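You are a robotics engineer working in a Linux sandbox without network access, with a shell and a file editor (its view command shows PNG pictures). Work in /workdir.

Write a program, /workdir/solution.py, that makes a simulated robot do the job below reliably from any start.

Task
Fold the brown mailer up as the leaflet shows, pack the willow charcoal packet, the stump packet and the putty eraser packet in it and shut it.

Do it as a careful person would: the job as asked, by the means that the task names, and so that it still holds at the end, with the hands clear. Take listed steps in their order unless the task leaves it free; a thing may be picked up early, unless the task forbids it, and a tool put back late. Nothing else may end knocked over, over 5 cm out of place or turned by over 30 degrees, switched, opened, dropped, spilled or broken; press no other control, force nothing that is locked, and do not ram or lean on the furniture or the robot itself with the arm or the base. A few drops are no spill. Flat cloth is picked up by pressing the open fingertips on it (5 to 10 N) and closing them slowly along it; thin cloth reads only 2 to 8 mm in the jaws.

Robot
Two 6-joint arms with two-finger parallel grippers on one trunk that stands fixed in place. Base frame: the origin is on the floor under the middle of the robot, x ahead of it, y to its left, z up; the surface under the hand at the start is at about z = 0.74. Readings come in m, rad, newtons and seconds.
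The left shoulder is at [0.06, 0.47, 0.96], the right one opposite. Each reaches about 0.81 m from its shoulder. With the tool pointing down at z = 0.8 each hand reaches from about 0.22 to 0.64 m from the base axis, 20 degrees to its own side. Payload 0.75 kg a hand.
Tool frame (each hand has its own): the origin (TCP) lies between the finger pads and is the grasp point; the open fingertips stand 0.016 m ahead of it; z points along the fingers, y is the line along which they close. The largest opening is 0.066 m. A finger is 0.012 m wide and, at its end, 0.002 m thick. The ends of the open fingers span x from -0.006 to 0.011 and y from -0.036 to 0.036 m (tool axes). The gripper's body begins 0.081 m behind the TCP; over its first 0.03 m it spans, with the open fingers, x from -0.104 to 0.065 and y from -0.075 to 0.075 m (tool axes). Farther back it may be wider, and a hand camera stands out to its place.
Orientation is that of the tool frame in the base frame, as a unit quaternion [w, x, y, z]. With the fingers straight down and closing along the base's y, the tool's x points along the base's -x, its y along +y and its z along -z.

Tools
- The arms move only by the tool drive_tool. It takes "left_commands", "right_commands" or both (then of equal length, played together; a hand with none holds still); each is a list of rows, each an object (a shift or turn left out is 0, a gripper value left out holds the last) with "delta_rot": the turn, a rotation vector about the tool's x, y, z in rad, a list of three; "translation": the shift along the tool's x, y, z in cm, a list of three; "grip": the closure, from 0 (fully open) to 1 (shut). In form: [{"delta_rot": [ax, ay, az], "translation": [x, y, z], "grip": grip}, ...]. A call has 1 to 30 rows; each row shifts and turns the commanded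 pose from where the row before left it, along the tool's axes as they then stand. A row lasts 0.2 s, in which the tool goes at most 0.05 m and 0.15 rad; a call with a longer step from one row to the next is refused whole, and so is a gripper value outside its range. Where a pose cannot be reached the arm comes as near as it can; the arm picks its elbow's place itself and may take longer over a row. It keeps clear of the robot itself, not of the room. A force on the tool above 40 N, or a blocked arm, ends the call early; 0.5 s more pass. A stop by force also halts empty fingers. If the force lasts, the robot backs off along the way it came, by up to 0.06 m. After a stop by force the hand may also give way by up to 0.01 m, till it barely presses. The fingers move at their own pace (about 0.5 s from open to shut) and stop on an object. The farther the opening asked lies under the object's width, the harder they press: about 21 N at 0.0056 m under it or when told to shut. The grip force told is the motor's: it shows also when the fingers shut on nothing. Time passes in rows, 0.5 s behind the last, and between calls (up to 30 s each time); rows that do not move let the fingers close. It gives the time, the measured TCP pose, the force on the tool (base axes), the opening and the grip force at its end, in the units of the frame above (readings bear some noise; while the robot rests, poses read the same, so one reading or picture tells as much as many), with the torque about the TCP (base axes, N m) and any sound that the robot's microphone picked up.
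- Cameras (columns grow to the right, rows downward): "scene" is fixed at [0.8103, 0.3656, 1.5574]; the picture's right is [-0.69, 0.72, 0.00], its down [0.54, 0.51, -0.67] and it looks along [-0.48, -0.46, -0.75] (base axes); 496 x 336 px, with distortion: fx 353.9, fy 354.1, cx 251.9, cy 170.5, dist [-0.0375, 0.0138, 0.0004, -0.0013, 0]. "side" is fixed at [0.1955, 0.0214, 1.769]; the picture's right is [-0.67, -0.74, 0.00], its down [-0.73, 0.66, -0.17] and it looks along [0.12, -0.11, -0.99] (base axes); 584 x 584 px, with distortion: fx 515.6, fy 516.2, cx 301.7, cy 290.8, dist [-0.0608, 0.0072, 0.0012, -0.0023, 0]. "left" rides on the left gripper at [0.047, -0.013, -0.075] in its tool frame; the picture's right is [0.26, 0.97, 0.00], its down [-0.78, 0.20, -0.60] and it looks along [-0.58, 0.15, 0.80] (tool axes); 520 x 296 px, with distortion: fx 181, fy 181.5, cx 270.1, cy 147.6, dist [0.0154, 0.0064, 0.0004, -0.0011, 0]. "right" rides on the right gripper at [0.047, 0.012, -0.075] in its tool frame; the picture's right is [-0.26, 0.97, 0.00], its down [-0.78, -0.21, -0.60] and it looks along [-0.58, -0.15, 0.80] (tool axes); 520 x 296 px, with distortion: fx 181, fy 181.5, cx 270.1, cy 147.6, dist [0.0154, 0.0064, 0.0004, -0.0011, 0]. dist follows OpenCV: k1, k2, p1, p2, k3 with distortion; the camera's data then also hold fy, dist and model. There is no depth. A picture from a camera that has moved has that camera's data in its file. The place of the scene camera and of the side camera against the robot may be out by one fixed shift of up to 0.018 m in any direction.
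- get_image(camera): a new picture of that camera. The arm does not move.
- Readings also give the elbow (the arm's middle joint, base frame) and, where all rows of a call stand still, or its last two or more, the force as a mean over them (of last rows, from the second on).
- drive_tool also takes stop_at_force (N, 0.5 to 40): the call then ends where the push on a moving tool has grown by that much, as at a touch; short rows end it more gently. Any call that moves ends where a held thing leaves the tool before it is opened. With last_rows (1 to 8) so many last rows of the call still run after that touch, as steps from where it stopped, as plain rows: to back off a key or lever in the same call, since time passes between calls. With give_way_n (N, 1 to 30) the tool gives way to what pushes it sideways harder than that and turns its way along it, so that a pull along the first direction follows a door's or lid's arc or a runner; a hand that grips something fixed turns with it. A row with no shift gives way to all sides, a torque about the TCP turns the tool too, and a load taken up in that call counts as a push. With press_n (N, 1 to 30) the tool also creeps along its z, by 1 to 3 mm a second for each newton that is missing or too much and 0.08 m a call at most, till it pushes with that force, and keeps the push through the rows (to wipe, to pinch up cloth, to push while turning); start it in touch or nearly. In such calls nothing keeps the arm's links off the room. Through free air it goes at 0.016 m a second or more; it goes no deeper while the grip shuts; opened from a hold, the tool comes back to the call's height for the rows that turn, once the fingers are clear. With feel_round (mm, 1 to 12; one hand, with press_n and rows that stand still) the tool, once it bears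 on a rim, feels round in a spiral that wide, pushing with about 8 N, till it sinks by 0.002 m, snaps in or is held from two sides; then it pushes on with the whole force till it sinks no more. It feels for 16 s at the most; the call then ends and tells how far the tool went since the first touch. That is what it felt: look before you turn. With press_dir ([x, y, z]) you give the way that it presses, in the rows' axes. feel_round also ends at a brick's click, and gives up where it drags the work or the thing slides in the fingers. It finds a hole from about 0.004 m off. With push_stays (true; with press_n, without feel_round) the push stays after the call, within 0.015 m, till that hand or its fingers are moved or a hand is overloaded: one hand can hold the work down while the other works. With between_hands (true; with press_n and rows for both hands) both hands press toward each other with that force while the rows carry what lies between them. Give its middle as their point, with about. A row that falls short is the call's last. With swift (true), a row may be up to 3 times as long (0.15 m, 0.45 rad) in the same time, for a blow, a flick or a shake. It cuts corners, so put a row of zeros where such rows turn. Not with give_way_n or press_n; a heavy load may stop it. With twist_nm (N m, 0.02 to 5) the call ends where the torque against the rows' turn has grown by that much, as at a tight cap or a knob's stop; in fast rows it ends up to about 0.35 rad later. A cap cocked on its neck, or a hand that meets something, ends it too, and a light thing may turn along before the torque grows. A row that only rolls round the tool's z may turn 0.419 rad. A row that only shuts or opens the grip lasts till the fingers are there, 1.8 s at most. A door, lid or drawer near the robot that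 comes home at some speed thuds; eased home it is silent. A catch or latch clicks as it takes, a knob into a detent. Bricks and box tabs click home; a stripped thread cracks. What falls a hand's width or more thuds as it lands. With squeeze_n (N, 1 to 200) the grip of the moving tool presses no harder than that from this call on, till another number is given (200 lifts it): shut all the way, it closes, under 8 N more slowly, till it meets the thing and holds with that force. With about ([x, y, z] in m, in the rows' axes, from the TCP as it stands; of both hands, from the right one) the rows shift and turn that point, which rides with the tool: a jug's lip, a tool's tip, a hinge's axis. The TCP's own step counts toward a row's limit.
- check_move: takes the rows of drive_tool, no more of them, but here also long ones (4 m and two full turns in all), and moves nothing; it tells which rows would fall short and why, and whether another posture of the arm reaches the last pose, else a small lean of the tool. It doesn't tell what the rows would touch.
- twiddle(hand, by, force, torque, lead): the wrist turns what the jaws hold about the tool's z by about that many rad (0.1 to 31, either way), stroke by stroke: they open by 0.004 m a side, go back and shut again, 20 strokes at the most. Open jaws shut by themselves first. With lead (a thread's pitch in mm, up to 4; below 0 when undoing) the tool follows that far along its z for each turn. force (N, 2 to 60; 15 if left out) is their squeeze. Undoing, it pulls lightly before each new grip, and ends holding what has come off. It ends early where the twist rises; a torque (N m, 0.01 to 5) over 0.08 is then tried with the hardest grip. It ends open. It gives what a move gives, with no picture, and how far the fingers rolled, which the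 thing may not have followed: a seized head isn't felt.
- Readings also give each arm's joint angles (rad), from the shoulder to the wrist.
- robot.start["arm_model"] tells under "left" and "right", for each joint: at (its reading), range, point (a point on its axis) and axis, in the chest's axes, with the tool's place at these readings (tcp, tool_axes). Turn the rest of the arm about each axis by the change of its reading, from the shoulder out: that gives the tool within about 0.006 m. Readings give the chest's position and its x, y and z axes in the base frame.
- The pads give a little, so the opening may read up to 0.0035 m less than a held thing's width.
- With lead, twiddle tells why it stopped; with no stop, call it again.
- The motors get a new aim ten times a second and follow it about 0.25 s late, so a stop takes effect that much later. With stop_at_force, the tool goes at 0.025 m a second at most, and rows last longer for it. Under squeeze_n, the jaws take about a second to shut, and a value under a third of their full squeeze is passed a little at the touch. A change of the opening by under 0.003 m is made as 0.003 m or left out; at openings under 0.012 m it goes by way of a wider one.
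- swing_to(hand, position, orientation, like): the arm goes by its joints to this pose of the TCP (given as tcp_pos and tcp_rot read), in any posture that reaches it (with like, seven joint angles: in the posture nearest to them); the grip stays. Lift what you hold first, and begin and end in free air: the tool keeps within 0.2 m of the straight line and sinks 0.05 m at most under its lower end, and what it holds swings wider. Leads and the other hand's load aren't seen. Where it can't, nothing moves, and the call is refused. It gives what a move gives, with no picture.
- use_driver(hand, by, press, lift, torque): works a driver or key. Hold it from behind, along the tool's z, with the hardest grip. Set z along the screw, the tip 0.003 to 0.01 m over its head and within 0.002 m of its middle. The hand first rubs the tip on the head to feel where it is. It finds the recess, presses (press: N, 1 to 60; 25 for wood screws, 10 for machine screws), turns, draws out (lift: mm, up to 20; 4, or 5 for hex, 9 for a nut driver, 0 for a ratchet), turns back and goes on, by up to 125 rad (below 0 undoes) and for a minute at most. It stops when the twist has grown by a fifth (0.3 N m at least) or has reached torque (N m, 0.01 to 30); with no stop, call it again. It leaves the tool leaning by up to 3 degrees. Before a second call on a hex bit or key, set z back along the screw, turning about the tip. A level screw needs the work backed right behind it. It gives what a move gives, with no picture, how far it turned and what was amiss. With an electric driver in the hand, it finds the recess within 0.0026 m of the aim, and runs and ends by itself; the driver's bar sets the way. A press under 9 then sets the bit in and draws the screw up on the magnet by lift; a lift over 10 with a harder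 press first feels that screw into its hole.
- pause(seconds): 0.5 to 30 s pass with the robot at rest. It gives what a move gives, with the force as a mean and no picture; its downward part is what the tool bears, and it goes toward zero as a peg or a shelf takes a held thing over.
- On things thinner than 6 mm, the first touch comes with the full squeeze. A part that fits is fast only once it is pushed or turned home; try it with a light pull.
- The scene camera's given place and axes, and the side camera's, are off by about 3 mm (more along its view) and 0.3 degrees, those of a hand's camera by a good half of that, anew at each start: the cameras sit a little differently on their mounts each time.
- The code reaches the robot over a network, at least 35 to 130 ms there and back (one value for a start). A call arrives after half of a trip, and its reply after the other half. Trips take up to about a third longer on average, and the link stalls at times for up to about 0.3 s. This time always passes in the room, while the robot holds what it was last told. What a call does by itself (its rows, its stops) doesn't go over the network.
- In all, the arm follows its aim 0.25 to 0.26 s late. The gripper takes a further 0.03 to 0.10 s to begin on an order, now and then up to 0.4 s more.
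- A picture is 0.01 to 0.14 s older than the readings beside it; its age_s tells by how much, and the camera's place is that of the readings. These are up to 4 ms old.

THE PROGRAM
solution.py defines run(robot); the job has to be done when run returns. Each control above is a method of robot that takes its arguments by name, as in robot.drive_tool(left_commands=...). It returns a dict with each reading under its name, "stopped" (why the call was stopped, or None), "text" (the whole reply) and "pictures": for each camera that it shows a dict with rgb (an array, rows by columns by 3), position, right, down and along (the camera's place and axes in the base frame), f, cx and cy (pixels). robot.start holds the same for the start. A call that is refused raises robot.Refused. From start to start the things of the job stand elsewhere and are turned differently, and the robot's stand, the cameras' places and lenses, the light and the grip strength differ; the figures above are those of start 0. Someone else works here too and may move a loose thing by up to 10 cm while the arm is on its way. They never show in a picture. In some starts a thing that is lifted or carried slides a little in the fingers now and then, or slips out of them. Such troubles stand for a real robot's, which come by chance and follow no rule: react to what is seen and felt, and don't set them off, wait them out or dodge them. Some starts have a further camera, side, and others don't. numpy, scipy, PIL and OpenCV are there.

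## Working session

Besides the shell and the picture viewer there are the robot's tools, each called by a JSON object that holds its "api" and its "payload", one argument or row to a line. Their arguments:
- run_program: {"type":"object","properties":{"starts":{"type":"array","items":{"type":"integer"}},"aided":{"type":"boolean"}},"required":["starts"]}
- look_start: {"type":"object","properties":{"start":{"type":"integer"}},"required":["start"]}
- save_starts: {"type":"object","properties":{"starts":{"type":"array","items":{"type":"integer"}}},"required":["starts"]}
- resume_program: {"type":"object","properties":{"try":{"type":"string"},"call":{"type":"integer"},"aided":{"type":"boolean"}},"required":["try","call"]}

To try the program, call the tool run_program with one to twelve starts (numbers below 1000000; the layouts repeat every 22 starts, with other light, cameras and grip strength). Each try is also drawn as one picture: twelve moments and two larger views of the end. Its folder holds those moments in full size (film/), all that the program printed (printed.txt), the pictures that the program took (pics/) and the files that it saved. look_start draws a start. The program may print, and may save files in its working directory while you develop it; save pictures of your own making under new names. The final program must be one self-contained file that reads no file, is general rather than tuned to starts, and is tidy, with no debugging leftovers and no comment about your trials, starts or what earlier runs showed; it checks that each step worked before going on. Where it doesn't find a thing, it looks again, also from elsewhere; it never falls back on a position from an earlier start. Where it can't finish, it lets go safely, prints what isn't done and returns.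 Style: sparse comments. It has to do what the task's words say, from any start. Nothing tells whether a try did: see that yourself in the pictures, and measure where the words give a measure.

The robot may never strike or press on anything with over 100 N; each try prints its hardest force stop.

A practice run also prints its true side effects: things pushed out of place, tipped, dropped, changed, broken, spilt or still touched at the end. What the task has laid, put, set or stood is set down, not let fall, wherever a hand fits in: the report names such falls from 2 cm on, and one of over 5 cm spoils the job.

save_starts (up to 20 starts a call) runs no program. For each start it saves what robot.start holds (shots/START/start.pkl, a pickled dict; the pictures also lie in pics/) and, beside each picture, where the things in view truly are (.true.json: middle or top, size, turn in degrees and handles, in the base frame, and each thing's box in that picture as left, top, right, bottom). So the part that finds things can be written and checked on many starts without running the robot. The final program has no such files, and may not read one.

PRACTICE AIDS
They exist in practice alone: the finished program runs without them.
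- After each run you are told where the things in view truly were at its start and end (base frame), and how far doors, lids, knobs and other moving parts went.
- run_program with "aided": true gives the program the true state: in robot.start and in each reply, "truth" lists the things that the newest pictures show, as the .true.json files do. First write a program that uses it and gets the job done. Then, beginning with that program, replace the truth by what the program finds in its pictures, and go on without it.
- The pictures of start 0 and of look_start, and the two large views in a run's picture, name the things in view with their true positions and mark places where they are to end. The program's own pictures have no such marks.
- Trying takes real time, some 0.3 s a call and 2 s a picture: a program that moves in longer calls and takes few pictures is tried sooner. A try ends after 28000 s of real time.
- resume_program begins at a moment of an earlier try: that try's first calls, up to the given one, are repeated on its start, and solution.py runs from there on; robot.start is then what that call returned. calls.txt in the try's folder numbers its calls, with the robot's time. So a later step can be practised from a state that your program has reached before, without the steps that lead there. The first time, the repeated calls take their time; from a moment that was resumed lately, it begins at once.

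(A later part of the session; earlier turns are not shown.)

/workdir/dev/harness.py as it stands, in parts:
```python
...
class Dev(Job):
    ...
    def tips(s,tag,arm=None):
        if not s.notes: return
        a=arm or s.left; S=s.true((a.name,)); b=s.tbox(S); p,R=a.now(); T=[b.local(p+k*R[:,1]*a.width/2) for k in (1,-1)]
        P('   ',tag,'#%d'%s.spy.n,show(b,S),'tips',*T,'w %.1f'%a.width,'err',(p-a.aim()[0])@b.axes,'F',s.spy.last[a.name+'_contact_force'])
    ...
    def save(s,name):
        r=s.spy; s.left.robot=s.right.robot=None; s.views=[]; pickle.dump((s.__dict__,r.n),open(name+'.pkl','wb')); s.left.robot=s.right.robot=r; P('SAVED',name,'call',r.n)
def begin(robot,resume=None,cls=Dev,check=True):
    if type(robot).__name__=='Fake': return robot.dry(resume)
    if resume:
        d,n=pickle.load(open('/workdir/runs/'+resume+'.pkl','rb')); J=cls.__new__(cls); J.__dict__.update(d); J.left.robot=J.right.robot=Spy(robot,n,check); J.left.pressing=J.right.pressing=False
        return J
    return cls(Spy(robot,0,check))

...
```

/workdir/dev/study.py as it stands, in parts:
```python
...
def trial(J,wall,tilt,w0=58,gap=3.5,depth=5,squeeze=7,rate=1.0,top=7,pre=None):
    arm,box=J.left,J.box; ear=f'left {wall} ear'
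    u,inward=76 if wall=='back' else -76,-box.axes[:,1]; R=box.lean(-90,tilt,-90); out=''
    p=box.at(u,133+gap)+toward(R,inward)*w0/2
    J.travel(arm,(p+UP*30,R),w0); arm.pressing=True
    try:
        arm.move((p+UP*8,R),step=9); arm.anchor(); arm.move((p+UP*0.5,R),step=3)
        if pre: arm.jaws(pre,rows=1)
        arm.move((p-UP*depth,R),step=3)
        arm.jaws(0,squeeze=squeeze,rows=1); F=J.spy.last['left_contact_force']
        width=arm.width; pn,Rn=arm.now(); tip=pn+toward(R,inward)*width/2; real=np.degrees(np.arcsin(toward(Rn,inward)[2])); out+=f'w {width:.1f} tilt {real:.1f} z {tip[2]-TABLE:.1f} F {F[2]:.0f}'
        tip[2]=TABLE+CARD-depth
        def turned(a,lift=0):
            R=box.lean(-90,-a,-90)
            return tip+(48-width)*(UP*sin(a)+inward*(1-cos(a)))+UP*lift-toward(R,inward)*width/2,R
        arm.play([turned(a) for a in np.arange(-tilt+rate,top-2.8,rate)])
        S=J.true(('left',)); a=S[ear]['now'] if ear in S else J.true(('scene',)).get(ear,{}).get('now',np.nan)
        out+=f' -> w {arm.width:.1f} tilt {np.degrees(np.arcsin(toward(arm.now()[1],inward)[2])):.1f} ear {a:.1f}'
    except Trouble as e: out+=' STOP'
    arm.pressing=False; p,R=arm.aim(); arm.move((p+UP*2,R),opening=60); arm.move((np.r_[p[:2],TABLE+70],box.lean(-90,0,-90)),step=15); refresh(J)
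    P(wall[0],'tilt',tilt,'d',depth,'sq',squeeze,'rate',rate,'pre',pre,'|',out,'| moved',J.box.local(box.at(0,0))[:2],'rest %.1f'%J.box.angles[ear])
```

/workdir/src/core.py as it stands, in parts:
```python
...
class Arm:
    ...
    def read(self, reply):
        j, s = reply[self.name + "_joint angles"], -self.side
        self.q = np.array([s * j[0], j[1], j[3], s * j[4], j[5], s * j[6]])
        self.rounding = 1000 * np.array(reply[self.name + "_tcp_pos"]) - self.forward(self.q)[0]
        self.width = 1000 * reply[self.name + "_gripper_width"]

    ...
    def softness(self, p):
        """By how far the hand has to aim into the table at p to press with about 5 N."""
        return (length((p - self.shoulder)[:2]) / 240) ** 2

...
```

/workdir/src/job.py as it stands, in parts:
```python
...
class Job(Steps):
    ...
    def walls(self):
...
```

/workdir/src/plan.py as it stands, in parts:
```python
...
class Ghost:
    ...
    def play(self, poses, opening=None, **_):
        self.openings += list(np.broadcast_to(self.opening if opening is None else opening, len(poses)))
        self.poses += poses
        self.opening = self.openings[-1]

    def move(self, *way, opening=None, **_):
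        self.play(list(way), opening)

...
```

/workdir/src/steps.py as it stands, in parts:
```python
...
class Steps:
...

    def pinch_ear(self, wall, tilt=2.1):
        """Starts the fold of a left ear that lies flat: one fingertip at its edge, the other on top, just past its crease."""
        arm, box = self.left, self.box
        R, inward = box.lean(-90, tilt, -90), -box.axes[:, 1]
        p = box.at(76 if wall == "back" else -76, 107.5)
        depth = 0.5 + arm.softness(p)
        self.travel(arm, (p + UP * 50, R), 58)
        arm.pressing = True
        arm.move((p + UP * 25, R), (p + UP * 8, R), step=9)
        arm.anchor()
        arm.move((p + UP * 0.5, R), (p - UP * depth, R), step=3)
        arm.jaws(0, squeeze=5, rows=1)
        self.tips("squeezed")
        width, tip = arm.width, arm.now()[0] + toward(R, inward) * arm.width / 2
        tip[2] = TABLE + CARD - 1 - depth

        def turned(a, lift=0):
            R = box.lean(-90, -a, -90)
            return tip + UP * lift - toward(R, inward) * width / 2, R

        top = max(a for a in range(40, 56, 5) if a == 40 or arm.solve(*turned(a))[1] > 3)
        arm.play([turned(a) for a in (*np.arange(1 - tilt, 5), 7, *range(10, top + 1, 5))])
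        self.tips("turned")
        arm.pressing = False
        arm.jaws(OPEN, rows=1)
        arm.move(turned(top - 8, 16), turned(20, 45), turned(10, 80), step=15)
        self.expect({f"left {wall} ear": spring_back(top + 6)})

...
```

{"api": "run_program", "payload": {
  "starts": [6,12,8],
  "aided": true
}}

```text
start 6: the program ran to its end; ended at 135 s after 99 calls; force stops 0; side effects: none; picture: runs/075_start6/film.png
truly, at the start (base frame, m): brown mailer middle [0.311, 0.045, 0.741], turned -90.0 degrees; willow charcoal packet middle [0.506, -0.397, 0.766], turned -151.0 degrees; brown mailer inside top [0.315, 0.045, 0.743], turned -90.0 degrees; stump packet middle [0.464, -0.323, 0.766], turned -151.0 degrees; putty eraser packet middle [0.422, -0.249, 0.766], turned -151.0 degrees; brown mailer front wall middle [0.229, 0.045, 0.741], turned to 0.0 degrees (shut 90.0, open 0.0); brown mailer right front ear middle [0.23, -0.063, 0.741], turned to -0.0 degrees (shut 90.0, open 0.0); brown mailer right outer wall middle [0.311, -0.075, 0.741], turned to -0.0 degrees (shut 90.0, open 0.0); brown mailer right wall top middle [0.311, -0.11, 0.741], turned to -0.0 degrees (shut 90.0, open 0.0); brown mailer back wall middle [0.395, 0.044, 0.741], turned to -0.0 degrees (shut 90.0, open 0.0); brown mailer right back ear middle [0.393, -0.063, 0.741], turned to 0.0 degrees (shut 90.0, open 0.0); brown mailer right inner wall middle [0.311, -0.144, 0.741], turned to -0.0 degrees (shut 90.0, open 0.0); brown mailer left front ear middle [0.23, 0.152, 0.741], turned to -0.0 degrees (shut 90.0, open 0.0); brown mailer left outer wall middle [0.311, 0.165, 0.741], turned to -0.0 degrees (shut 90.0, open 0.0); brown mailer left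 back ear middle [0.393, 0.152, 0.741], turned to 0.0 degrees (shut 90.0, open 0.0); brown mailer lid middle [0.476, 0.044, 0.741], turned to -0.0 degrees (shut 90.0, open 0.0)
truly, at the end (base frame, m): brown mailer middle [0.315, 0.027, 0.742], turned -91.0 degrees; willow charcoal packet middle [0.506, -0.397, 0.766], turned -151.0 degrees; brown mailer inside top [0.319, 0.026, 0.743], turned -91.0 degrees; stump packet middle [0.464, -0.323, 0.766], turned -151.0 degrees; putty eraser packet middle [0.422, -0.249, 0.766], turned -151.0 degrees; brown mailer left inner wall middle [0.318, 0.215, 0.742], turned to -0.0 degrees (shut 90.0, open 0.0); brown mailer left wall top middle [0.318, 0.181, 0.742], turned to -0.0 degrees (shut 90.0, open 0.0); brown mailer left outer wall middle [0.317, 0.147, 0.742], turned to 0.0 degrees (shut 90.0, open 0.0); brown mailer left back ear middle [0.398, 0.132, 0.743], turned to 3.1 degrees (shut 90.0, open 0.0); brown mailer left front ear middle [0.235, 0.136, 0.742], turned to 0.0 degrees (shut 90.0, open 0.0); brown mailer left lid wing middle [0.481, 0.123, 0.742], turned to 0.1 degrees (shut 90.0, open 0.0); goods board middle [0.464, -0.323, 0.749], turned -151.0 degrees; brown mailer back wall middle [0.398, 0.025, 0.742], turned to -0.0 degrees (shut 90.0, open 0.0); brown mailer front wall middle [0.232, 0.028, 0.742], turned to 0.0 degrees (shut 90.0, open 0.0)
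truly, parts that move: brown mailer front wall turns from 90 (shut) to 0 (open) degrees: 0 at the start, 0 to 0 on the way, 0 at the end; brown mailer right front ear turns from 90 (shut) to 0 (open) degrees: -0 at the start, -0 to -0 on the way, 0 at the end; brown mailer right outer wall turns from 90 (shut) to 0 (open) degrees: -0 at the start, -0 to -0 on the way, 0 at the end; brown mailer right wall top turns from 90 (shut) to 0 (open) degrees: -0 at the start, -0 to -0 on the way, -0 at the end; brown mailer back wall turns from 90 (shut) to 0 (open) degrees: -0 at the start, -0 to -0 on the way, -0 at the end; brown mailer right back ear turns from 90 (shut) to 0 (open) degrees: 0 at the start, 0 to 0 on the way, 0 at the end; brown mailer right inner wall turns from 90 (shut) to 0 (open) degrees: -0 at the start, -0 to -0 on the way, -0 at the end; brown mailer left front ear turns from 90 (shut) to 0 (open) degrees: -0 at the start, -0 to -0 on the way, 0 at the end

start 12: the program ran to its end; ended at 273 s after 200 calls; force stops 0; side effects: none; picture: runs/075_start12/film.png
truly, at the start (base frame, m): brown mailer middle [0.353, 0.142, 0.741], turned -91.0 degrees; willow charcoal packet middle [0.337, -0.182, 0.766], turned 25.0 degrees; brown mailer inside top [0.357, 0.142, 0.743], turned -91.0 degrees; stump packet middle [0.372, -0.26, 0.766], turned 25.0 degrees; putty eraser packet middle [0.408, -0.337, 0.766], turned 25.0 degrees; brown mailer right outer wall middle [0.35, 0.022, 0.741], turned to -0.0 degrees (shut 90.0, open 0.0); brown mailer right wall top middle [0.35, -0.013, 0.741], turned to -0.0 degrees (shut 90.0, open 0.0); brown mailer right front ear middle [0.269, 0.037, 0.741], turned to -0.0 degrees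 (shut 90.0, open 0.0); brown mailer right back ear middle [0.432, 0.033, 0.741], turned to 0.0 degrees (shut 90.0, open 0.0); brown mailer right inner wall middle [0.349, -0.046, 0.741], turned to -0.0 degrees (shut 90.0, open 0.0); brown mailer front wall middle [0.27, 0.144, 0.741], turned to 0.0 degrees (shut 90.0, open 0.0); brown mailer back wall middle [0.436, 0.14, 0.741], turned to -0.0 degrees (shut 90.0, open 0.0); brown mailer right lid wing middle [0.515, 0.038, 0.741], turned to 0.0 degrees (shut 90.0, open 0.0); goods board middle [0.372, -0.26, 0.749], turned 25.0 degrees; brown mailer lid middle [0.518, 0.139, 0.741], turned to -0.0 degrees (shut 90.0, open 0.0); brown mailer left outer wall middle [0.356, 0.262, 0.741], turned to -0.0 degrees (shut 90.0, open 0.0)
truly, at the end (base frame, m): brown mailer middle [0.383, 0.227, 0.741], turned -108.0 degrees; willow charcoal packet middle [0.337, -0.182, 0.766], turned 25.0 degrees; brown mailer inside top [0.387, 0.226, 0.743], turned -108.0 degrees; stump packet middle [0.372, -0.26, 0.766], turned 25.0 degrees; putty eraser packet middle [0.408, -0.337, 0.766], turned 25.0 degrees; brown mailer left front ear middle [0.368, 0.345, 0.772], turned to 3.9 degrees (shut 90.0, open 0.0); brown mailer left lid wing middle [0.506, 0.292, 0.845], turned to 0.1 degrees (shut 90.0, open 0.0); brown mailer front wall middle [0.332, 0.244, 0.773], turned to 87.0 degrees (shut 90.0, open 0.0); brown mailer left outer wall middle [0.421, 0.341, 0.742], turned to 0.4 degrees (shut 90.0, open 0.0); brown mailer left back ear middle [0.476, 0.31, 0.77], turned to 3.4 degrees (shut 90.0, open 0.0); brown mailer left wall top middle [0.432, 0.374, 0.742], turned to 1.0 degrees (shut 90.0, open 0.0); brown mailer tuck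 flap middle [0.504, 0.187, 0.916], turned to -0.0 degrees (shut 90.0, open 0.0); brown mailer lid middle [0.474, 0.197, 0.845], turned to -0.5 degrees (shut 90.0, open 0.0); brown mailer left inner wall middle [0.442, 0.406, 0.743], turned to 0.4 degrees (shut 90.0, open 0.0); brown mailer back wall middle [0.444, 0.207, 0.771], turned to 66.8 degrees (shut 90.0, open 0.0); brown mailer right lid wing middle [0.443, 0.102, 0.845], turned to 0.0 degrees (shut 90.0, open 0.0)
truly, parts that move: brown mailer right outer wall turns from 90 (shut) to 0 (open) degrees: -0 at the start, -0 to 0.2 on the way, 0.2 at the end; brown mailer right wall top turns from 90 (shut) to 0 (open) degrees: -0 at the start, -0 to -0 on the way, -0 at the end; brown mailer right front ear turns from 90 (shut) to 0 (open) degrees: -0 at the start, -20.6 to 0.3 on the way, -9.1 at the end; brown mailer right back ear turns from 90 (shut) to 0 (open) degrees: 0 at the start, -13.1 to 0.2 on the way, -2.7 at the end; brown mailer right inner wall turns from 90 (shut) to 0 (open) degrees: -0 at the start, -0 to -0 on the way, -0 at the end; brown mailer front wall turns from 90 (shut) to 0 (open) degrees: 0 at the start, -0.8 to 145.5 on the way, 87 at the end; brown mailer back wall turns from 90 (shut) to 0 (open) degrees: -0 at the start, -0 to 143.7 on the way, 66.8 at the end; brown mailer right lid wing turns from 90 (shut) to 0 (open) degrees: 0 at the start, 0 to 0.1 on the way, 0 at the end

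start 8: the program ran to its end; ended at 145 s after 104 calls; force stops 0; side effects: mailer back is still touched; mailer left back ear is still touched; picture: runs/075_start8/film.png
truly, at the start (base frame, m): brown mailer middle [0.353, 0.026, 0.741], turned -128.0 degrees; willow charcoal packet middle [0.334, -0.309, 0.766], turned 94.0 degrees; brown mailer inside top [0.356, 0.023, 0.743], turned -128.0 degrees; stump packet middle [0.419, -0.303, 0.766], turned 94.0 degrees; putty eraser packet middle [0.504, -0.297, 0.766], turned 94.0 degrees; brown mailer front wall middle [0.288, 0.077, 0.741], turned to 0.0 degrees (shut 90.0, open 0.0); brown mailer right front ear middle [0.223, -0.008, 0.741], turned to -0.0 degrees (shut 90.0, open 0.0); brown mailer right outer wall middle [0.279, -0.068, 0.741], turned to -0.0 degrees (shut 90.0, open 0.0); brown mailer right wall top middle [0.257, -0.096, 0.741], turned to -0.0 degrees (shut 90.0, open 0.0); brown mailer back wall middle [0.419, -0.026, 0.741], turned to -0.0 degrees (shut 90.0, open 0.0); brown mailer right back ear middle [0.351, -0.109, 0.741], turned to 0.0 degrees (shut 90.0, open 0.0); brown mailer right inner wall middle [0.236, -0.123, 0.741], turned to -0.0 degrees (shut 90.0, open 0.0); brown mailer left front ear middle [0.355, 0.161, 0.741], turned to -0.0 degrees (shut 90.0, open 0.0); brown mailer left outer wall middle [0.427, 0.12, 0.741], turned to -0.0 degrees (shut 90.0, open 0.0); goods board middle [0.419, -0.303, 0.749], turned 94.0 degrees; brown mailer left back ear middle [0.484, 0.06, 0.741], turned to 0.0 degrees (shut 90.0, open 0.0)
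truly, at the end (base frame, m): brown mailer middle [0.35, 0.013, 0.742], turned -130.0 degrees; willow charcoal packet middle [0.334, -0.309, 0.766], turned 94.0 degrees; brown mailer inside top [0.353, 0.01, 0.743], turned -130.0 degrees; stump packet middle [0.419, -0.303, 0.766], turned 94.0 degrees; putty eraser packet middle [0.504, -0.297, 0.766], turned 94.0 degrees; brown mailer left back ear middle [0.482, 0.044, 0.742], turned to 0.1 degrees (shut 90.0, open 0.0); brown mailer left lid wing middle [0.541, -0.015, 0.742], turned to 0.2 degrees (shut 90.0, open 0.0); brown mailer left outer wall middle [0.427, 0.105, 0.742], turned to 0.1 degrees (shut 90.0, open 0.0); brown mailer left wall top middle [0.449, 0.132, 0.742], turned to 0.0 degrees (shut 90.0, open 0.0); brown mailer back wall middle [0.414, -0.04, 0.741], turned to 0.0 degrees (shut 90.0, open 0.0); brown mailer left inner wall middle [0.471, 0.158, 0.742], turned to 0.0 degrees (shut 90.0, open 0.0); brown mailer lid middle [0.477, -0.092, 0.742], turned to 0.1 degrees (shut 90.0, open 0.0); brown mailer left front ear middle [0.356, 0.148, 0.742], turned to -0.0 degrees (shut 90.0, open 0.0); brown mailer tuck flap middle [0.537, -0.141, 0.742], turned to -0.0 degrees (shut 90.0, open 0.0); brown mailer front wall middle [0.287, 0.066, 0.742], turned to 0.0 degrees (shut 90.0, open 0.0); brown mailer right back ear middle [0.344, -0.122, 0.742], turned to 0.3 degrees (shut 90.0, open 0.0)
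truly, parts that move: brown mailer front wall turns from 90 (shut) to 0 (open) degrees: 0 at the start, -0.1 to 0 on the way, 0 at the end; brown mailer right front ear turns from 90 (shut) to 0 (open) degrees: -0 at the start, -0 to -0 on the way, -0 at the end; brown mailer right outer wall turns from 90 (shut) to 0 (open) degrees: -0 at the start, -0 to 0.1 on the way, 0.1 at the end; brown mailer right wall top turns from 90 (shut) to 0 (open) degrees: -0 at the start, -0 to -0 on the way, -0 at the end; brown mailer back wall turns from 90 (shut) to 0 (open) degrees: -0 at the start, -0.1 to -0 on the way, 0 at the end; brown mailer right back ear turns from 90 (shut) to 0 (open) degrees: 0 at the start, 0 to 0.3 on the way, 0.3 at the end; brown mailer right inner wall turns from 90 (shut) to 0 (open) degrees: -0 at the start, -0 to -0 on the way, -0 at the end; brown mailer left front ear turns from 90 (shut) to 0 (open) degrees: -0 at the start, -0 to 0.2 on the way, -0 at the end
```

```bash
cd /workdir; for d in $(ls -d runs/*_start* | tail -3); do echo $d; grep -v "^survey" $d/log.txt | cut -c1-190; done
```

```text
runs/075_start12
CAL err 0.29 box [357.3 143.5  -1.1] true [353.3 142.2  -1.3] left [ 0.9  0.1 -0.2 -1.2  0.2 -1.3] [ 1.  -0.8  0.9] [ 2.6  0.7 -1.2] right [-0.6  0.2 -0.2  1.  -0.2  0.2] [-0.9  0.8  0.6] [ 
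SAVED a call 53
room 34.80 10.56
    squeezed #62 (361 142 -1.9)  tips [ 73.7 131.8   2.4] [74.3 81.5  4.5] w 50.4 err [ 3.7 -3.   7.3] F [-5.0, 3.9, 14.0]
    turned #65 (362 141 -2.2) Lbe=58 tips [ 74.  109.8  42.7] [74.8 84.9  7.2] w 43.4 err [1.1 0.1 6.3] F [-12.8, 12.2, 11.5]
look l #72 t105 (363 137 -2.3) Lbe=27 z 1 tilt 0 | err [-0.3 -0.5  0.1] ag 0.82  cpu 0.5
    astride #80 (363 137 -2.3) Lbe=27 tips [ 80.  119.5   4.9] [ 79.9 103.8  20.5] w 22.1 err [-0.1 -0.9 -0.6] F [4.3, 1.1, 4.7]
    ear held #85 (363 137 -2.3) Lbe=44 | l at [ 79.9 104.8  21.9] err [-0.4  0.   0.7] w 1.9
station [390. 256. -14.] 14.63
look l #98 t133 (389 255 -12.1) back=33 Lbe=28 z -0 tilt 0 | err [-0.6  1.5 -0.1] ag 0.78  cpu 0.7
    astride #108 (389 255 -12.1) back=33 Lbe=28 tips [ 70.7 101.7  34.8] [ 80.  115.7  20.4] w 22.1 err [-1.   1.4 -0.8] F [3.8, 0.5, 4.1]
    ear held #113 (388 259 -14.2) back=31 lid=-2 Lbe=40 | l at [ 72.7 102.9  33.1] err [0.9 1.5 0.1] w 1.9
    over #118 (386 259 -14.8) back=144 Lbe=-24 Rbe=-12 | l at [ 28.8 106.2  31.9] err [3.7 3.2 5.7] w 2.4
look l #127 t167 (389 256 -11.7) back=73 Lbe=4 z -0 tilt 0 | err [-1.1 -0.   0. ] ag 0.80  cpu 0.8
    squeezed #137 (390 254 -12.4) back=73 Lbe=4 tips [-78.3 131.4   1.6] [-78.7  79.1   3.8] w 52.3 err [-0.1 -2.7  4.7] F [-9.0, 1.6, 31.5]
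    turned #140 (390 254 -12.4) back=73 Lfe=62 Lbe=4 tips [-78.  107.2  43.4] [-78.5  81.3   6.1] w 45.4 err [ 0.2 -0.2  3.5] F [-3.2, 4.7, 16.4]
look l #147 t192 (387 242 -11.3) back=71 Lfe=29 Lbe=4 z 1 tilt 0 | err [-1.   0.1  0.1] ag 0.80  cpu 0.5
    astride #155 (387 242 -11.3) back=71 Lfe=29 Lbe=4 tips [-79.  122.5   4.6] [-79.1 106.8  20.1] w 22.1 err [-0.9  2.8 -1.4] F [-0.8, 1.3, 4.8]
    ear held #160 (385 242 -12.7) back=70 Lfe=43 Lbe=4 | l at [-78.2 106.6  22.9] err [1.1 2.8 2.1] w 1.9
station [390. 238. -14.] 16.48
look l #171 t215 (385 237 -16.2) front=18 back=70 Lfe=29 Lbe=4 z -0 tilt 0 | err [-0.7 -0.5  0.1] ag 0.76 Lfe-4 cpu 0.7
    astride #179 (385 237 -16.3) front=18 back=70 Lfe=29 Lbe=4 tips [-85.4 117.3  11.5] [-80.3 102.1  26.3] w 21.8 err [-0.6  1.7 -2.5] F [-5.5, 0.1, 7.0]
    ear held #184 (397 242 -12.6) front=13 back=68 Lfe=45 Lbe=3 | l at [-81.5 101.1  26.2] err [ 2.9  2.4 -1.4] w 1.9
    over #190 (403 230 -10.2) front=146 back=68 Lfe=-22 Lbe=3 Rfe=-21 | l at [-31.2 107.7  28. ] err [ 1.7 -3.4  1.8] w 1.9
look l #199 t272 (387 229 -18.3) front=87 back=67 Lfe=4 Lbe=3 z -0 tilt 0 | err [-0.5 -0.3  0.2] ag 0.78  cpu 0.8
SAVED b call 200
runs/075_start6
CAL err 0.43 box [319.2  38.2  -0.6] true [311.2  44.8  -0.2] left [-0.6  0.8 -0.8  0.1 -3.4 -2.9] [-0.9 -2.2  1.4] [ 2.4 -2.1  0. ] right [ 0.3  0.7 -0.4 -4.9  1.1 -1.3] [0.9 2.2 0.4] [ 0.9
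SAVED a call 53
room 12.25 -19.74
    squeezed #62 (320 38 -0.9)  tips [ 78.7 133.7  -0.5] [79. 78.  2.] w 55.8 err [ 3.9 -2.6  5.1] F [-8.0, 8.3, 10.1]
    turned #65 (320 33 -1.5) Lbe=3 tips [ 75.5 111.6  23.2] [75.6 92.1  7. ] w 25.4 err [-1.7 -2.5 -0.3] F [-11.6, 15.6, 4.4]
look l #72 t104 (324 24 -1.4) Lbe=3 z 1 tilt 0 | err [1.6 0.8 0.1] ag 0.85  cpu 0.5
    astride #80 (323 21 -1.5)  tips [ 84.  134.2   5.2] [ 84.1 118.5  20.9] w 22.2 err [3.3 1.3 2.5] F [3.8, 0.9, 6.9]
    ear held #85 (323 20 -1.6) Lbe=3 | l at [ 82.5 108.   24.5] err [ 1.9 -0.9  3.3] w 0.0
station [362. 256. -21.] 14.35
look l #98 t134 (323 20 -1.6) Lbe=3 z 1 tilt 0 | err [ 16.1 196.   -1.8] ag 0.03 back+61 Lbe+47 cpu 0.7
ENDED Trouble the left arm cannot reach [451. 166. 801.] ['walls:148', 'fold_wall:128', 'take_ear:89', 'travel:38', 'arc:238', 'joints:173']
runs/075_start8
CAL err 0.35 box [349.8  27.2 -38.4] true [353.3  25.8 -38.2] left [-0.5  0.4 -0.4  1.2  0.9  0.5] [-0.6  2.   1.3] [ 1.5  0.  -0.4] right [ 0.2 -0.5  0.7  0.5 -0.5 -0.6] [ 0.7 -2.   1.5] [-
SAVED a call 53
room -124.06 36.12
    squeezed #62 (351 25 -38.8)  tips [-75.4 132.2   0.3] [-75.6  78.3   2.6] w 54.0 err [ 3.5 -2.3  5.2] F [-4.9, 4.9, 12.9]
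    turned #65 (352 26 -39.2)  tips [-78.   95.   24.3] [-77.9  86.4  12.4] w 14.7 err [-1.1 -1.6 -1.8] F [-2.8, 6.2, 4.2]
look l #72 t108 (344 17 -39.3)  z 1 tilt 0 | err [0.3 0.  0. ] ag 0.84  cpu 0.5
    astride #80 (344 16 -39.3)  tips [-76.3 132.7   3.9] [-76.3 117.2  19.2] w 21.8 err [1.9 1.8 1. ] F [-6.6, 4.7, 6.5]
    ear held #85 (344 16 -39.1)  | l at [-75.9 106.7  21.5] err [2.2 0.7 0.4] w 0.0
station [348. 220.  -7.] 24.01
look l #94 t131 (344 16 -39.1)  z 1 tilt 0 | err [ 18.5 161.5  41.1] ag 0.02 Lfe+45 cpu 0.4
    squeezed #104 (347 14 -39.9)  tips [ 77.1 132.3  -0.2] [77.5 80.2  2.1] w 52.1 err [ 6.  -1.2  7.4] F [-7.3, 6.5, 8.8]
ENDED Trouble the left arm cannot reach [474.  46. 735.] ['walls:144', 'start_ear:113', 'pinch_ear:71', 'play:219', 'joints:173']
```

```bash
cd /workdir
python3 - <<'E'
s=open('dev/study.py').read()
s=s.replace("out+=f' -> w {arm.width:.1f}","out+=f' -> press {(arm.now()[0]-arm.aim()[0])@box.axes} w {arm.width:.1f}")
s=s.replace("tip[2]=TABLE+CARD-depth","tip[2]=TABLE+CARD-1-depth").replace("tip+(48-width)*(UP*sin(a)+inward*(1-cos(a)))+UP*lift","tip+UP*lift")
s=s.replace("arm.move((p+UP*2,R),opening=60)","arm.move((p+UP*(depth+2),R),opening=60)")
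open('dev/study.py','w').write(s)
E
cat > solution.py <<'E'
import sys; sys.path.insert(0,'/workdir/dev')
from study import *
@guarded
def run(robot):
    J=begin(robot,'075_start8/a',check=False)
    for depth,squeeze in ((3.5,5),(7,5),(11,5),(7,10)):
        for tilt in (1.2,1.7,2.2,2.7): trial(J,'front',tilt,depth=depth,squeeze=squeeze,top=9)
E
```

```text
(no output)
```

{"api": "resume_program", "payload": {
  "try": "075_start8",
  "call": 53,
  "aided": true
}}

```text
start 8: the program ran to its end; ended at 340 s after 160 calls; force stops 0; side effects: none; picture: runs/076_start8/film.png
truly, at the start (base frame, m): brown mailer middle [0.353, 0.026, 0.741], turned -128.0 degrees; willow charcoal packet middle [0.334, -0.309, 0.766], turned 94.0 degrees; brown mailer inside top [0.356, 0.023, 0.743], turned -128.0 degrees; stump packet middle [0.419, -0.303, 0.766], turned 94.0 degrees; putty eraser packet middle [0.504, -0.297, 0.766], turned 94.0 degrees; brown mailer front wall middle [0.288, 0.077, 0.741], turned to 0.0 degrees (shut 90.0, open 0.0); brown mailer right front ear middle [0.223, -0.008, 0.741], turned to -0.0 degrees (shut 90.0, open 0.0); brown mailer right outer wall middle [0.279, -0.068, 0.741], turned to -0.0 degrees (shut 90.0, open 0.0); brown mailer right wall top middle [0.257, -0.096, 0.741], turned to -0.0 degrees (shut 90.0, open 0.0); brown mailer back wall middle [0.419, -0.026, 0.741], turned to -0.0 degrees (shut 90.0, open 0.0); brown mailer right back ear middle [0.351, -0.109, 0.741], turned to 0.0 degrees (shut 90.0, open 0.0); brown mailer right inner wall middle [0.236, -0.123, 0.741], turned to -0.0 degrees (shut 90.0, open 0.0); brown mailer left front ear middle [0.355, 0.161, 0.741], turned to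 -0.0 degrees (shut 90.0, open 0.0); brown mailer left outer wall middle [0.427, 0.12, 0.741], turned to -0.0 degrees (shut 90.0, open 0.0); goods board middle [0.419, -0.303, 0.749], turned 94.0 degrees; brown mailer left back ear middle [0.484, 0.06, 0.741], turned to 0.0 degrees (shut 90.0, open 0.0)
truly, at the end (base frame, m): brown mailer middle [0.399, -0.041, 0.742], turned -134.0 degrees; willow charcoal packet middle [0.338, -0.327, 0.766], turned 85.0 degrees; brown mailer inside top [0.402, -0.044, 0.743], turned -134.0 degrees; stump packet middle [0.422, -0.334, 0.766], turned 85.0 degrees; putty eraser packet middle [0.507, -0.34, 0.766], turned 86.0 degrees; brown mailer left front ear middle [0.415, 0.093, 0.742], turned to 0.0 degrees (shut 90.0, open 0.0); brown mailer left outer wall middle [0.482, 0.045, 0.742], turned to 0.0 degrees (shut 90.0, open 0.0); brown mailer left wall top middle [0.507, 0.07, 0.742], turned to 0.0 degrees (shut 90.0, open 0.0); brown mailer front wall middle [0.34, 0.016, 0.742], turned to -0.0 degrees (shut 90.0, open 0.0); brown mailer left inner wall middle [0.53, 0.095, 0.742], turned to 0.0 degrees (shut 90.0, open 0.0); brown mailer left back ear middle [0.532, -0.021, 0.742], turned to 0.0 degrees (shut 90.0, open 0.0); brown mailer back wall middle [0.459, -0.099, 0.742], turned to 0.0 degrees (shut 90.0, open 0.0); brown mailer right front ear middle [0.266, -0.062, 0.742], turned to 0.0 degrees (shut 90.0, open 0.0); brown mailer right outer wall middle [0.316, -0.128, 0.742], turned to 0.0 degrees (shut 90.0, open 0.0); brown mailer left lid wing middle [0.587, -0.083, 0.742], turned to 0.0 degrees (shut 90.0, open 0.0); brown mailer lid middle [0.517, -0.156, 0.742], turned to -0.0 degrees (shut 90.0, open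 0.0)
truly, parts that move: brown mailer front wall turns from 90 (shut) to 0 (open) degrees: 0 at the start, 0 to 0 on the way, -0 at the end; brown mailer right front ear turns from 90 (shut) to 0 (open) degrees: -0 at the start, -0 to -0 on the way, 0 at the end; brown mailer right outer wall turns from 90 (shut) to 0 (open) degrees: -0 at the start, -0 to -0 on the way, 0 at the end; brown mailer right wall top turns from 90 (shut) to 0 (open) degrees: -0 at the start, -0 to -0 on the way, -0 at the end; brown mailer back wall turns from 90 (shut) to 0 (open) degrees: -0 at the start, -0 to -0 on the way, 0 at the end; brown mailer right back ear turns from 90 (shut) to 0 (open) degrees: 0 at the start, 0 to 0 on the way, 0 at the end; brown mailer right inner wall turns from 90 (shut) to 0 (open) degrees: -0 at the start, -0 to -0 on the way, -0 at the end; brown mailer left front ear turns from 90 (shut) to 0 (open) degrees: -0 at the start, -0 to 9.6 on the way, 0 at the end
```

```bash
cd /workdir; cat $(ls -d runs/*_start* | tail -1)/log.txt | cut -c1-200; sed -i "s/075_start8/075_start6/; s/'front'/'back'/; s/(3.5,5),(7,5),(11,5),(7,10)/(5,5),(9,5),(13,5),(9,10)/" solution.py
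```

```text
f tilt 1.2 d 3.5 sq 5 rate 1.0 pre None | w 52.3 tilt 1.4 z 2.5 F 11 -> press [ 2.6 -2.6  3.6] w 35.9 tilt -5.7 ear 0.3 | moved [-5.8  2.3] rest 0.3
f tilt 1.7 d 3.5 sq 5 rate 1.0 pre None | w 53.1 tilt 1.9 z 2.5 F 12 -> press [2.4 0.1 4.5] w 50.4 tilt -5.3 ear 8.2 | moved [-1.7  3.1] rest 0.0
f tilt 2.2 d 3.5 sq 5 rate 1.0 pre None | w 52.5 tilt 2.6 z 2.5 F 11 -> press [2.5 0.  4.2] w 49.6 tilt -5.5 ear 8.8 | moved [-2.7  3.7] rest 0.0
f tilt 2.7 d 3.5 sq 5 rate 1.0 pre None | w 53.6 tilt 2.9 z 2.5 F 13 -> press [1.2 0.1 4.3] w 51.0 tilt -5.2 ear 9.0 | moved [-0.6 -0.3] rest 0.0
f tilt 1.2 d 7 sq 5 rate 1.0 pre None | w 53.3 tilt 1.2 z 2.6 F 18 -> press [ 3.6 -5.8  7.1] w 39.9 tilt -5.5 ear 0.8 | moved [-6.1  1.9] rest 0.8
f tilt 1.7 d 7 sq 5 rate 1.0 pre None | w 53.1 tilt 1.8 z 2.5 F 16 -> press [ 1.9 -0.2  7.9] w 52.5 tilt -5.3 ear 9.1 | moved [-6.7  1.8] rest 0.0
f tilt 2.2 d 7 sq 5 rate 1.0 pre None | w 54.2 tilt 2.6 z 2.4 F 13 -> press [ 2.2 -0.   7.6] w 53.6 tilt -5.7 ear 9.6 | moved [-6.1  0.6] rest 0.0
f tilt 2.7 d 7 sq 5 rate 1.0 pre None | w 53.1 tilt 2.6 z 2.6 F 19 -> press [ 2.5 -0.   7.8] w 52.5 tilt -5.6 ear 9.4 | moved [-2.5  0.6] rest 0.0
f tilt 1.2 d 11 sq 5 rate 1.0 pre None | w 54.6 tilt 1.4 z 2.3 F 21 -> press [ 4.4 -8.7 10.7] w 34.2 tilt -5.7 ear 0.5 | moved [-10.   -0.5] rest 0.5
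f tilt 1.7 d 11 sq 5 rate 1.0 pre None | w 53.8 tilt 2.1 z 2.2 F 19 -> press [ 3.8  0.  11.6] w 53.1 tilt -5.1 ear 8.6 | moved [-8.3  1.1] rest 0.0
f tilt 2.2 d 11 sq 5 rate 1.0 pre None | w 52.3 tilt 2.8 z 2.0 F 20 -> press [ 3.2 -0.1 11.4] w 51.9 tilt -5.5 ear 9.4 | moved [-6.1  1.1] rest 0.0
f tilt 2.7 d 11 sq 5 rate 1.0 pre None | w 51.9 tilt 2.8 z 2.4 F 18 -> press [ 2.8  0.2 11.8] w 51.2 tilt -5.6 ear 9.2 | moved [-5.7  0.7] rest 0.0
f tilt 1.2 d 7 sq 10 rate 1.0 pre None | w 52.5 tilt 1.5 z 2.3 F 14 -> press [ 3.2 -3.9  6.9] w 33.2 tilt -5.8 ear 0.4 | moved [-4.  -0.3] rest 0.4
f tilt 1.7 d 7 sq 10 rate 1.0 pre None | w 52.7 tilt 1.3 z 2.5 F 18 -> press [4.  2.9 7.6] w 46.8 tilt -5.8 ear 7.8 | moved [-4.2  1.4] rest 0.1
f tilt 2.2 d 7 sq 10 rate 1.0 pre None | w 48.1 tilt 2.7 z 2.1 F 12 -> press [3.3 1.9 7.4] w 44.7 tilt -5.7 ear 8.4 | moved [-4.3  1.3] rest 0.0
f tilt 2.7 d 7 sq 10 rate 1.0 pre None | w 53.8 tilt 2.6 z 2.4 F 14 -> press [3.4 0.9 7.7] w 51.4 tilt -5.4 ear 9.1 | moved [-4.1  0.3] rest 0.0
```

{"api": "resume_program", "payload": {
  "try": "075_start6",
  "call": 53,
  "aided": true
}}

```text
start 6: the program ran to its end; ended at 319 s after 146 calls; force stops 0; side effects: none; picture: runs/077_start6/film.png
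truly, at the start (base frame, m): brown mailer middle [0.311, 0.045, 0.741], turned -90.0 degrees; willow charcoal packet middle [0.506, -0.397, 0.766], turned -151.0 degrees; brown mailer inside top [0.315, 0.045, 0.743], turned -90.0 degrees; stump packet middle [0.464, -0.323, 0.766], turned -151.0 degrees; putty eraser packet middle [0.422, -0.249, 0.766], turned -151.0 degrees; brown mailer front wall middle [0.229, 0.045, 0.741], turned to 0.0 degrees (shut 90.0, open 0.0); brown mailer right front ear middle [0.23, -0.063, 0.741], turned to -0.0 degrees (shut 90.0, open 0.0); brown mailer right outer wall middle [0.311, -0.075, 0.741], turned to -0.0 degrees (shut 90.0, open 0.0); brown mailer right wall top middle [0.311, -0.11, 0.741], turned to -0.0 degrees (shut 90.0, open 0.0); brown mailer back wall middle [0.395, 0.044, 0.741], turned to -0.0 degrees (shut 90.0, open 0.0); brown mailer right back ear middle [0.393, -0.063, 0.741], turned to 0.0 degrees (shut 90.0, open 0.0); brown mailer right inner wall middle [0.311, -0.144, 0.741], turned to -0.0 degrees (shut 90.0, open 0.0); brown mailer left front ear middle [0.23, 0.152, 0.741], turned to -0.0 degrees (shut 90.0, open 0.0); brown mailer left outer wall middle [0.311, 0.165, 0.741], turned to -0.0 degrees (shut 90.0, open 0.0); brown mailer left back ear middle [0.393, 0.152, 0.741], turned to 0.0 degrees (shut 90.0, open 0.0); brown mailer lid middle [0.476, 0.044, 0.741], turned to -0.0 degrees (shut 90.0, open 0.0)
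truly, at the end (base frame, m): brown mailer middle [0.358, -0.036, 0.742], turned -108.0 degrees; willow charcoal packet middle [0.506, -0.404, 0.766], turned -148.0 degrees; stump packet middle [0.462, -0.332, 0.766], turned -148.0 degrees; putty eraser packet middle [0.417, -0.259, 0.766], turned -148.0 degrees; brown mailer left back ear middle [0.469, 0.041, 0.742], turned to 0.4 degrees (shut 90.0, open 0.0); brown mailer left outer wall middle [0.395, 0.078, 0.742], turned to 0.0 degrees (shut 90.0, open 0.0); brown mailer left lid wing middle [0.545, 0.008, 0.742], turned to 0.2 degrees (shut 90.0, open 0.0); brown mailer left wall top middle [0.406, 0.111, 0.742], turned to 0.0 degrees (shut 90.0, open 0.0); brown mailer back wall middle [0.437, -0.062, 0.742], turned to -0.0 degrees (shut 90.0, open 0.0); brown mailer left inner wall middle [0.417, 0.143, 0.742], turned to 0.0 degrees (shut 90.0, open 0.0); brown mailer lid middle [0.515, -0.087, 0.741], turned to 0.0 degrees (shut 90.0, open 0.0); brown mailer left front ear middle [0.314, 0.091, 0.742], turned to 0.0 degrees (shut 90.0, open 0.0); brown mailer front wall middle [0.28, -0.011, 0.742], turned to -0.0 degrees (shut 90.0, open 0.0); brown mailer tuck flap middle [0.589, -0.111, 0.741], turned to 0.0 degrees (shut 90.0, open 0.0); brown mailer right back ear middle [0.403, -0.164, 0.742], turned to 0.0 degrees (shut 90.0, open 0.0); brown mailer right lid wing middle [0.484, -0.182, 0.742], turned to 0.1 degrees (shut 90.0, open 0.0)
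truly, parts that move: brown mailer front wall turns from 90 (shut) to 0 (open) degrees: 0 at the start, 0 to 0 on the way, -0 at the end; brown mailer right front ear turns from 90 (shut) to 0 (open) degrees: -0 at the start, -0 to -0 on the way, -0 at the end; brown mailer right outer wall turns from 90 (shut) to 0 (open) degrees: -0 at the start, -0 to -0 on the way, -0 at the end; brown mailer right wall top turns from 90 (shut) to 0 (open) degrees: -0 at the start, -0 to -0 on the way, -0 at the end; brown mailer back wall turns from 90 (shut) to 0 (open) degrees: -0 at the start, -0 to -0 on the way, -0 at the end; brown mailer right back ear turns from 90 (shut) to 0 (open) degrees: 0 at the start, 0 to 0 on the way, 0 at the end; brown mailer right inner wall turns from 90 (shut) to 0 (open) degrees: -0 at the start, -0 to -0 on the way, -0 at the end; brown mailer left front ear turns from 90 (shut) to 0 (open) degrees: -0 at the start, -0 to -0 on the way, 0 at the end
```

```bash
cd /workdir; cat $(ls -d runs/*_start* | tail -1)/log.txt | cut -c1-200
```

```text
b tilt 1.2 d 5 sq 5 rate 1.0 pre None | w 53.4 tilt 2.1 z 1.8 F 11 -> press [ 1.3 -3.7  4.6] w 37.8 tilt -5.2 ear 0.6 | moved [-3.3  8. ] rest 0.6
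b tilt 1.7 d 5 sq 5 rate 1.0 pre None | w 54.6 tilt 1.8 z 2.0 F 12 -> press [ 3.1 -2.1  5.2] w 51.1 tilt -5.1 ear 8.0 | moved [-4.5  6.6] rest 0.1
b tilt 2.2 d 5 sq 5 rate 1.0 pre None | w 51.9 tilt 2.7 z 1.6 F 11 -> press [ 3.2 -0.6  4.9] w 43.7 tilt -5.2 ear 7.7 | moved [-1.3  9.2] rest 0.0
b tilt 2.7 d 5 sq 5 rate 1.0 pre None | w 46.8 tilt 3.0 z 1.9 F 6 -> press [ 2.5 -1.4  5.3] w 43.7 tilt -5.1 ear 8.3 | moved [-0.7  4.9] rest 0.0
b tilt 1.2 d 9 sq 5 rate 1.0 pre None | w 57.3 tilt 1.8 z 1.6 F 15 -> press [ 4.1 -2.3  8.9] w 54.6 tilt -5.3 ear 8.2 | moved [-5.4  5.1] rest 0.1
b tilt 1.7 d 9 sq 5 rate 1.0 pre None | w 55.8 tilt 2.7 z 1.2 F 15 -> press [ 3.7 -2.2  8.6] w 54.6 tilt -4.5 ear 8.5 | moved [-5.6  5.1] rest 0.1
b tilt 2.2 d 9 sq 5 rate 1.0 pre None | w 49.5 tilt 3.2 z 1.3 F 12 -> press [ 4.8 -2.1  8.6] w 46.0 tilt -4.9 ear 8.3 | moved [-4.3  6.3] rest 0.0
b tilt 2.7 d 9 sq 5 rate 1.0 pre None | w 47.6 tilt 3.2 z 1.4 F 11 -> press [ 4.  -1.7  8.9] w 44.1 tilt -4.7 ear 8.0 | moved [-6.8 11.4] rest 0.0
b tilt 1.2 d 13 sq 5 rate 1.0 pre None | w 49.1 tilt 1.9 z 1.4 F 14 -> press [ 5.4 -1.8 12.6] w 48.0 tilt -5.2 ear 7.3 | moved [-9.1  6.2] rest 0.2
b tilt 1.7 d 13 sq 5 rate 1.0 pre None | w 53.8 tilt 2.8 z 1.0 F 15 -> press [ 4.5 -1.3 12.4] w 53.0 tilt -4.4 ear 8.3 | moved [-5.3  1.8] rest 0.0
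b tilt 2.2 d 13 sq 5 rate 1.0 pre None | w 49.9 tilt 3.1 z 1.0 F 15 STOP | moved [-1.8  1.1] rest 0.1
b tilt 2.7 d 13 sq 5 rate 1.0 pre None | w 43.3 tilt 3.6 z 1.1 F 12 STOP | moved [-2.3  2.4] rest 0.0
b tilt 1.2 d 9 sq 10 rate 1.0 pre None | w 49.1 tilt 1.6 z 1.1 F 10 STOP | moved [-2.  -0.3] rest 0.1
b tilt 1.7 d 9 sq 10 rate 1.0 pre None | w 51.1 tilt 2.3 z 1.0 F 10 STOP | moved [-0.6  1.1] rest 0.7
b tilt 2.2 d 9 sq 10 rate 1.0 pre None | w 45.6 tilt 3.2 z 0.9 F 8 STOP | moved [-3.4  0.5] rest 0.6
ENDED Trouble the left arm cannot reach [469.  38. 810.] ['trial:35', 'move:232', 'play:219', 'joints:173']
```

```bash
cd /workdir
python3 - <<'E'
s=open('src/steps.py').read()
s=s.replace("def pinch_ear(self, wall, tilt=2.1)","def pinch_ear(self, wall, tilt=2.4)")
s=s.replace('''        arm.play([turned(a) for a in (*np.arange(1 - tilt, 5), 7, *range(10, top + 1, 5))])
        self.tips("turned")
''','''        for part in (np.arange(1 - tilt, 7), np.arange(8, 20, 1.5), np.arange(20, 33, 2), np.arange(34, top + 1, 2)):
            arm.play([turned(a) for a in part])
            self.tips("turned")
''')
s=s.replace("depth = 0.5 + arm.softness(p)","depth = 1.5 * arm.softness(p)")
open('src/steps.py','w').write(s)
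E
cat > solution.py <<'E'
import sys; sys.path.insert(0,'/workdir/dev')
from harness import *
@guarded
def run(robot):
    J=begin(robot,'075_start8/a'); J.walls(); J.save('b')
E
```

```text
(no output)
```

{"api": "resume_program", "payload": {
  "try": "075_start8",
  "call": 53,
  "aided": true
}}

```text
start 8: the program ran to its end; ended at 320 s after 187 calls; force stops 0; side effects: none; picture: runs/078_start8/film.png
truly, at the start (base frame, m): brown mailer middle [0.353, 0.026, 0.741], turned -128.0 degrees; willow charcoal packet middle [0.334, -0.309, 0.766], turned 94.0 degrees; brown mailer inside top [0.356, 0.023, 0.743], turned -128.0 degrees; stump packet middle [0.419, -0.303, 0.766], turned 94.0 degrees; putty eraser packet middle [0.504, -0.297, 0.766], turned 94.0 degrees; brown mailer front wall middle [0.288, 0.077, 0.741], turned to 0.0 degrees (shut 90.0, open 0.0); brown mailer right front ear middle [0.223, -0.008, 0.741], turned to -0.0 degrees (shut 90.0, open 0.0); brown mailer right outer wall middle [0.279, -0.068, 0.741], turned to -0.0 degrees (shut 90.0, open 0.0); brown mailer right wall top middle [0.257, -0.096, 0.741], turned to -0.0 degrees (shut 90.0, open 0.0); brown mailer back wall middle [0.419, -0.026, 0.741], turned to -0.0 degrees (shut 90.0, open 0.0); brown mailer right back ear middle [0.351, -0.109, 0.741], turned to 0.0 degrees (shut 90.0, open 0.0); brown mailer right inner wall middle [0.236, -0.123, 0.741], turned to -0.0 degrees (shut 90.0, open 0.0); brown mailer left front ear middle [0.355, 0.161, 0.741], turned to -0.0 degrees (shut 90.0, open 0.0); brown mailer left outer wall middle [0.427, 0.12, 0.741], turned to -0.0 degrees (shut 90.0, open 0.0); goods board middle [0.419, -0.303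, 0.749], turned 94.0 degrees; brown mailer left back ear middle [0.484, 0.06, 0.741], turned to 0.0 degrees (shut 90.0, open 0.0)
truly, at the end (base frame, m): brown mailer middle [0.388, 0.224, 0.741], turned -106.0 degrees; willow charcoal packet middle [0.334, -0.309, 0.766], turned 94.0 degrees; brown mailer inside top [0.392, 0.223, 0.743], turned -106.0 degrees; stump packet middle [0.419, -0.303, 0.766], turned 94.0 degrees; putty eraser packet middle [0.504, -0.297, 0.766], turned 94.0 degrees; brown mailer left front ear middle [0.367, 0.342, 0.772], turned to 2.7 degrees (shut 90.0, open 0.0); brown mailer left lid wing middle [0.507, 0.294, 0.846], turned to 0.7 degrees (shut 90.0, open 0.0); brown mailer front wall middle [0.337, 0.239, 0.773], turned to 86.3 degrees (shut 90.0, open 0.0); brown mailer left outer wall middle [0.421, 0.34, 0.742], turned to 0.5 degrees (shut 90.0, open 0.0); brown mailer left back ear middle [0.478, 0.311, 0.77], turned to 2.5 degrees (shut 90.0, open 0.0); brown mailer left wall top middle [0.431, 0.373, 0.742], turned to 1.0 degrees (shut 90.0, open 0.0); brown mailer tuck flap middle [0.509, 0.19, 0.917], turned to 0.1 degrees (shut 90.0, open 0.0); brown mailer lid middle [0.48, 0.198, 0.846], turned to -0.4 degrees (shut 90.0, open 0.0); brown mailer left inner wall middle [0.44, 0.406, 0.744], turned to 1.2 degrees (shut 90.0, open 0.0); brown mailer back wall middle [0.45, 0.207, 0.771], turned to 67.6 degrees (shut 90.0, open 0.0); brown mailer right lid wing middle [0.452, 0.102, 0.846], turned to 0.3 degrees (shut 90.0, open 0.0)
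truly, parts that move: brown mailer front wall turns from 90 (shut) to 0 (open) degrees: 0 at the start, -0.2 to 144.4 on the way, 86.3 at the end; brown mailer right front ear turns from 90 (shut) to 0 (open) degrees: -0 at the start, -17.9 to 0.4 on the way, -7.1 at the end; brown mailer right outer wall turns from 90 (shut) to 0 (open) degrees: -0 at the start, -0 to 0.6 on the way, 0.6 at the end; brown mailer right wall top turns from 90 (shut) to 0 (open) degrees: -0 at the start, -0 to -0 on the way, -0 at the end; brown mailer back wall turns from 90 (shut) to 0 (open) degrees: -0 at the start, -0.1 to 143 on the way, 67.6 at the end; brown mailer right back ear turns from 90 (shut) to 0 (open) degrees: 0 at the start, -12.6 to 0.2 on the way, -1.2 at the end; brown mailer right inner wall turns from 90 (shut) to 0 (open) degrees: -0 at the start, -0 to -0 on the way, -0 at the end; brown mailer left front ear turns from 90 (shut) to 0 (open) degrees: -0 at the start, -22.1 to 44.7 on the way, 2.7 at the end
```

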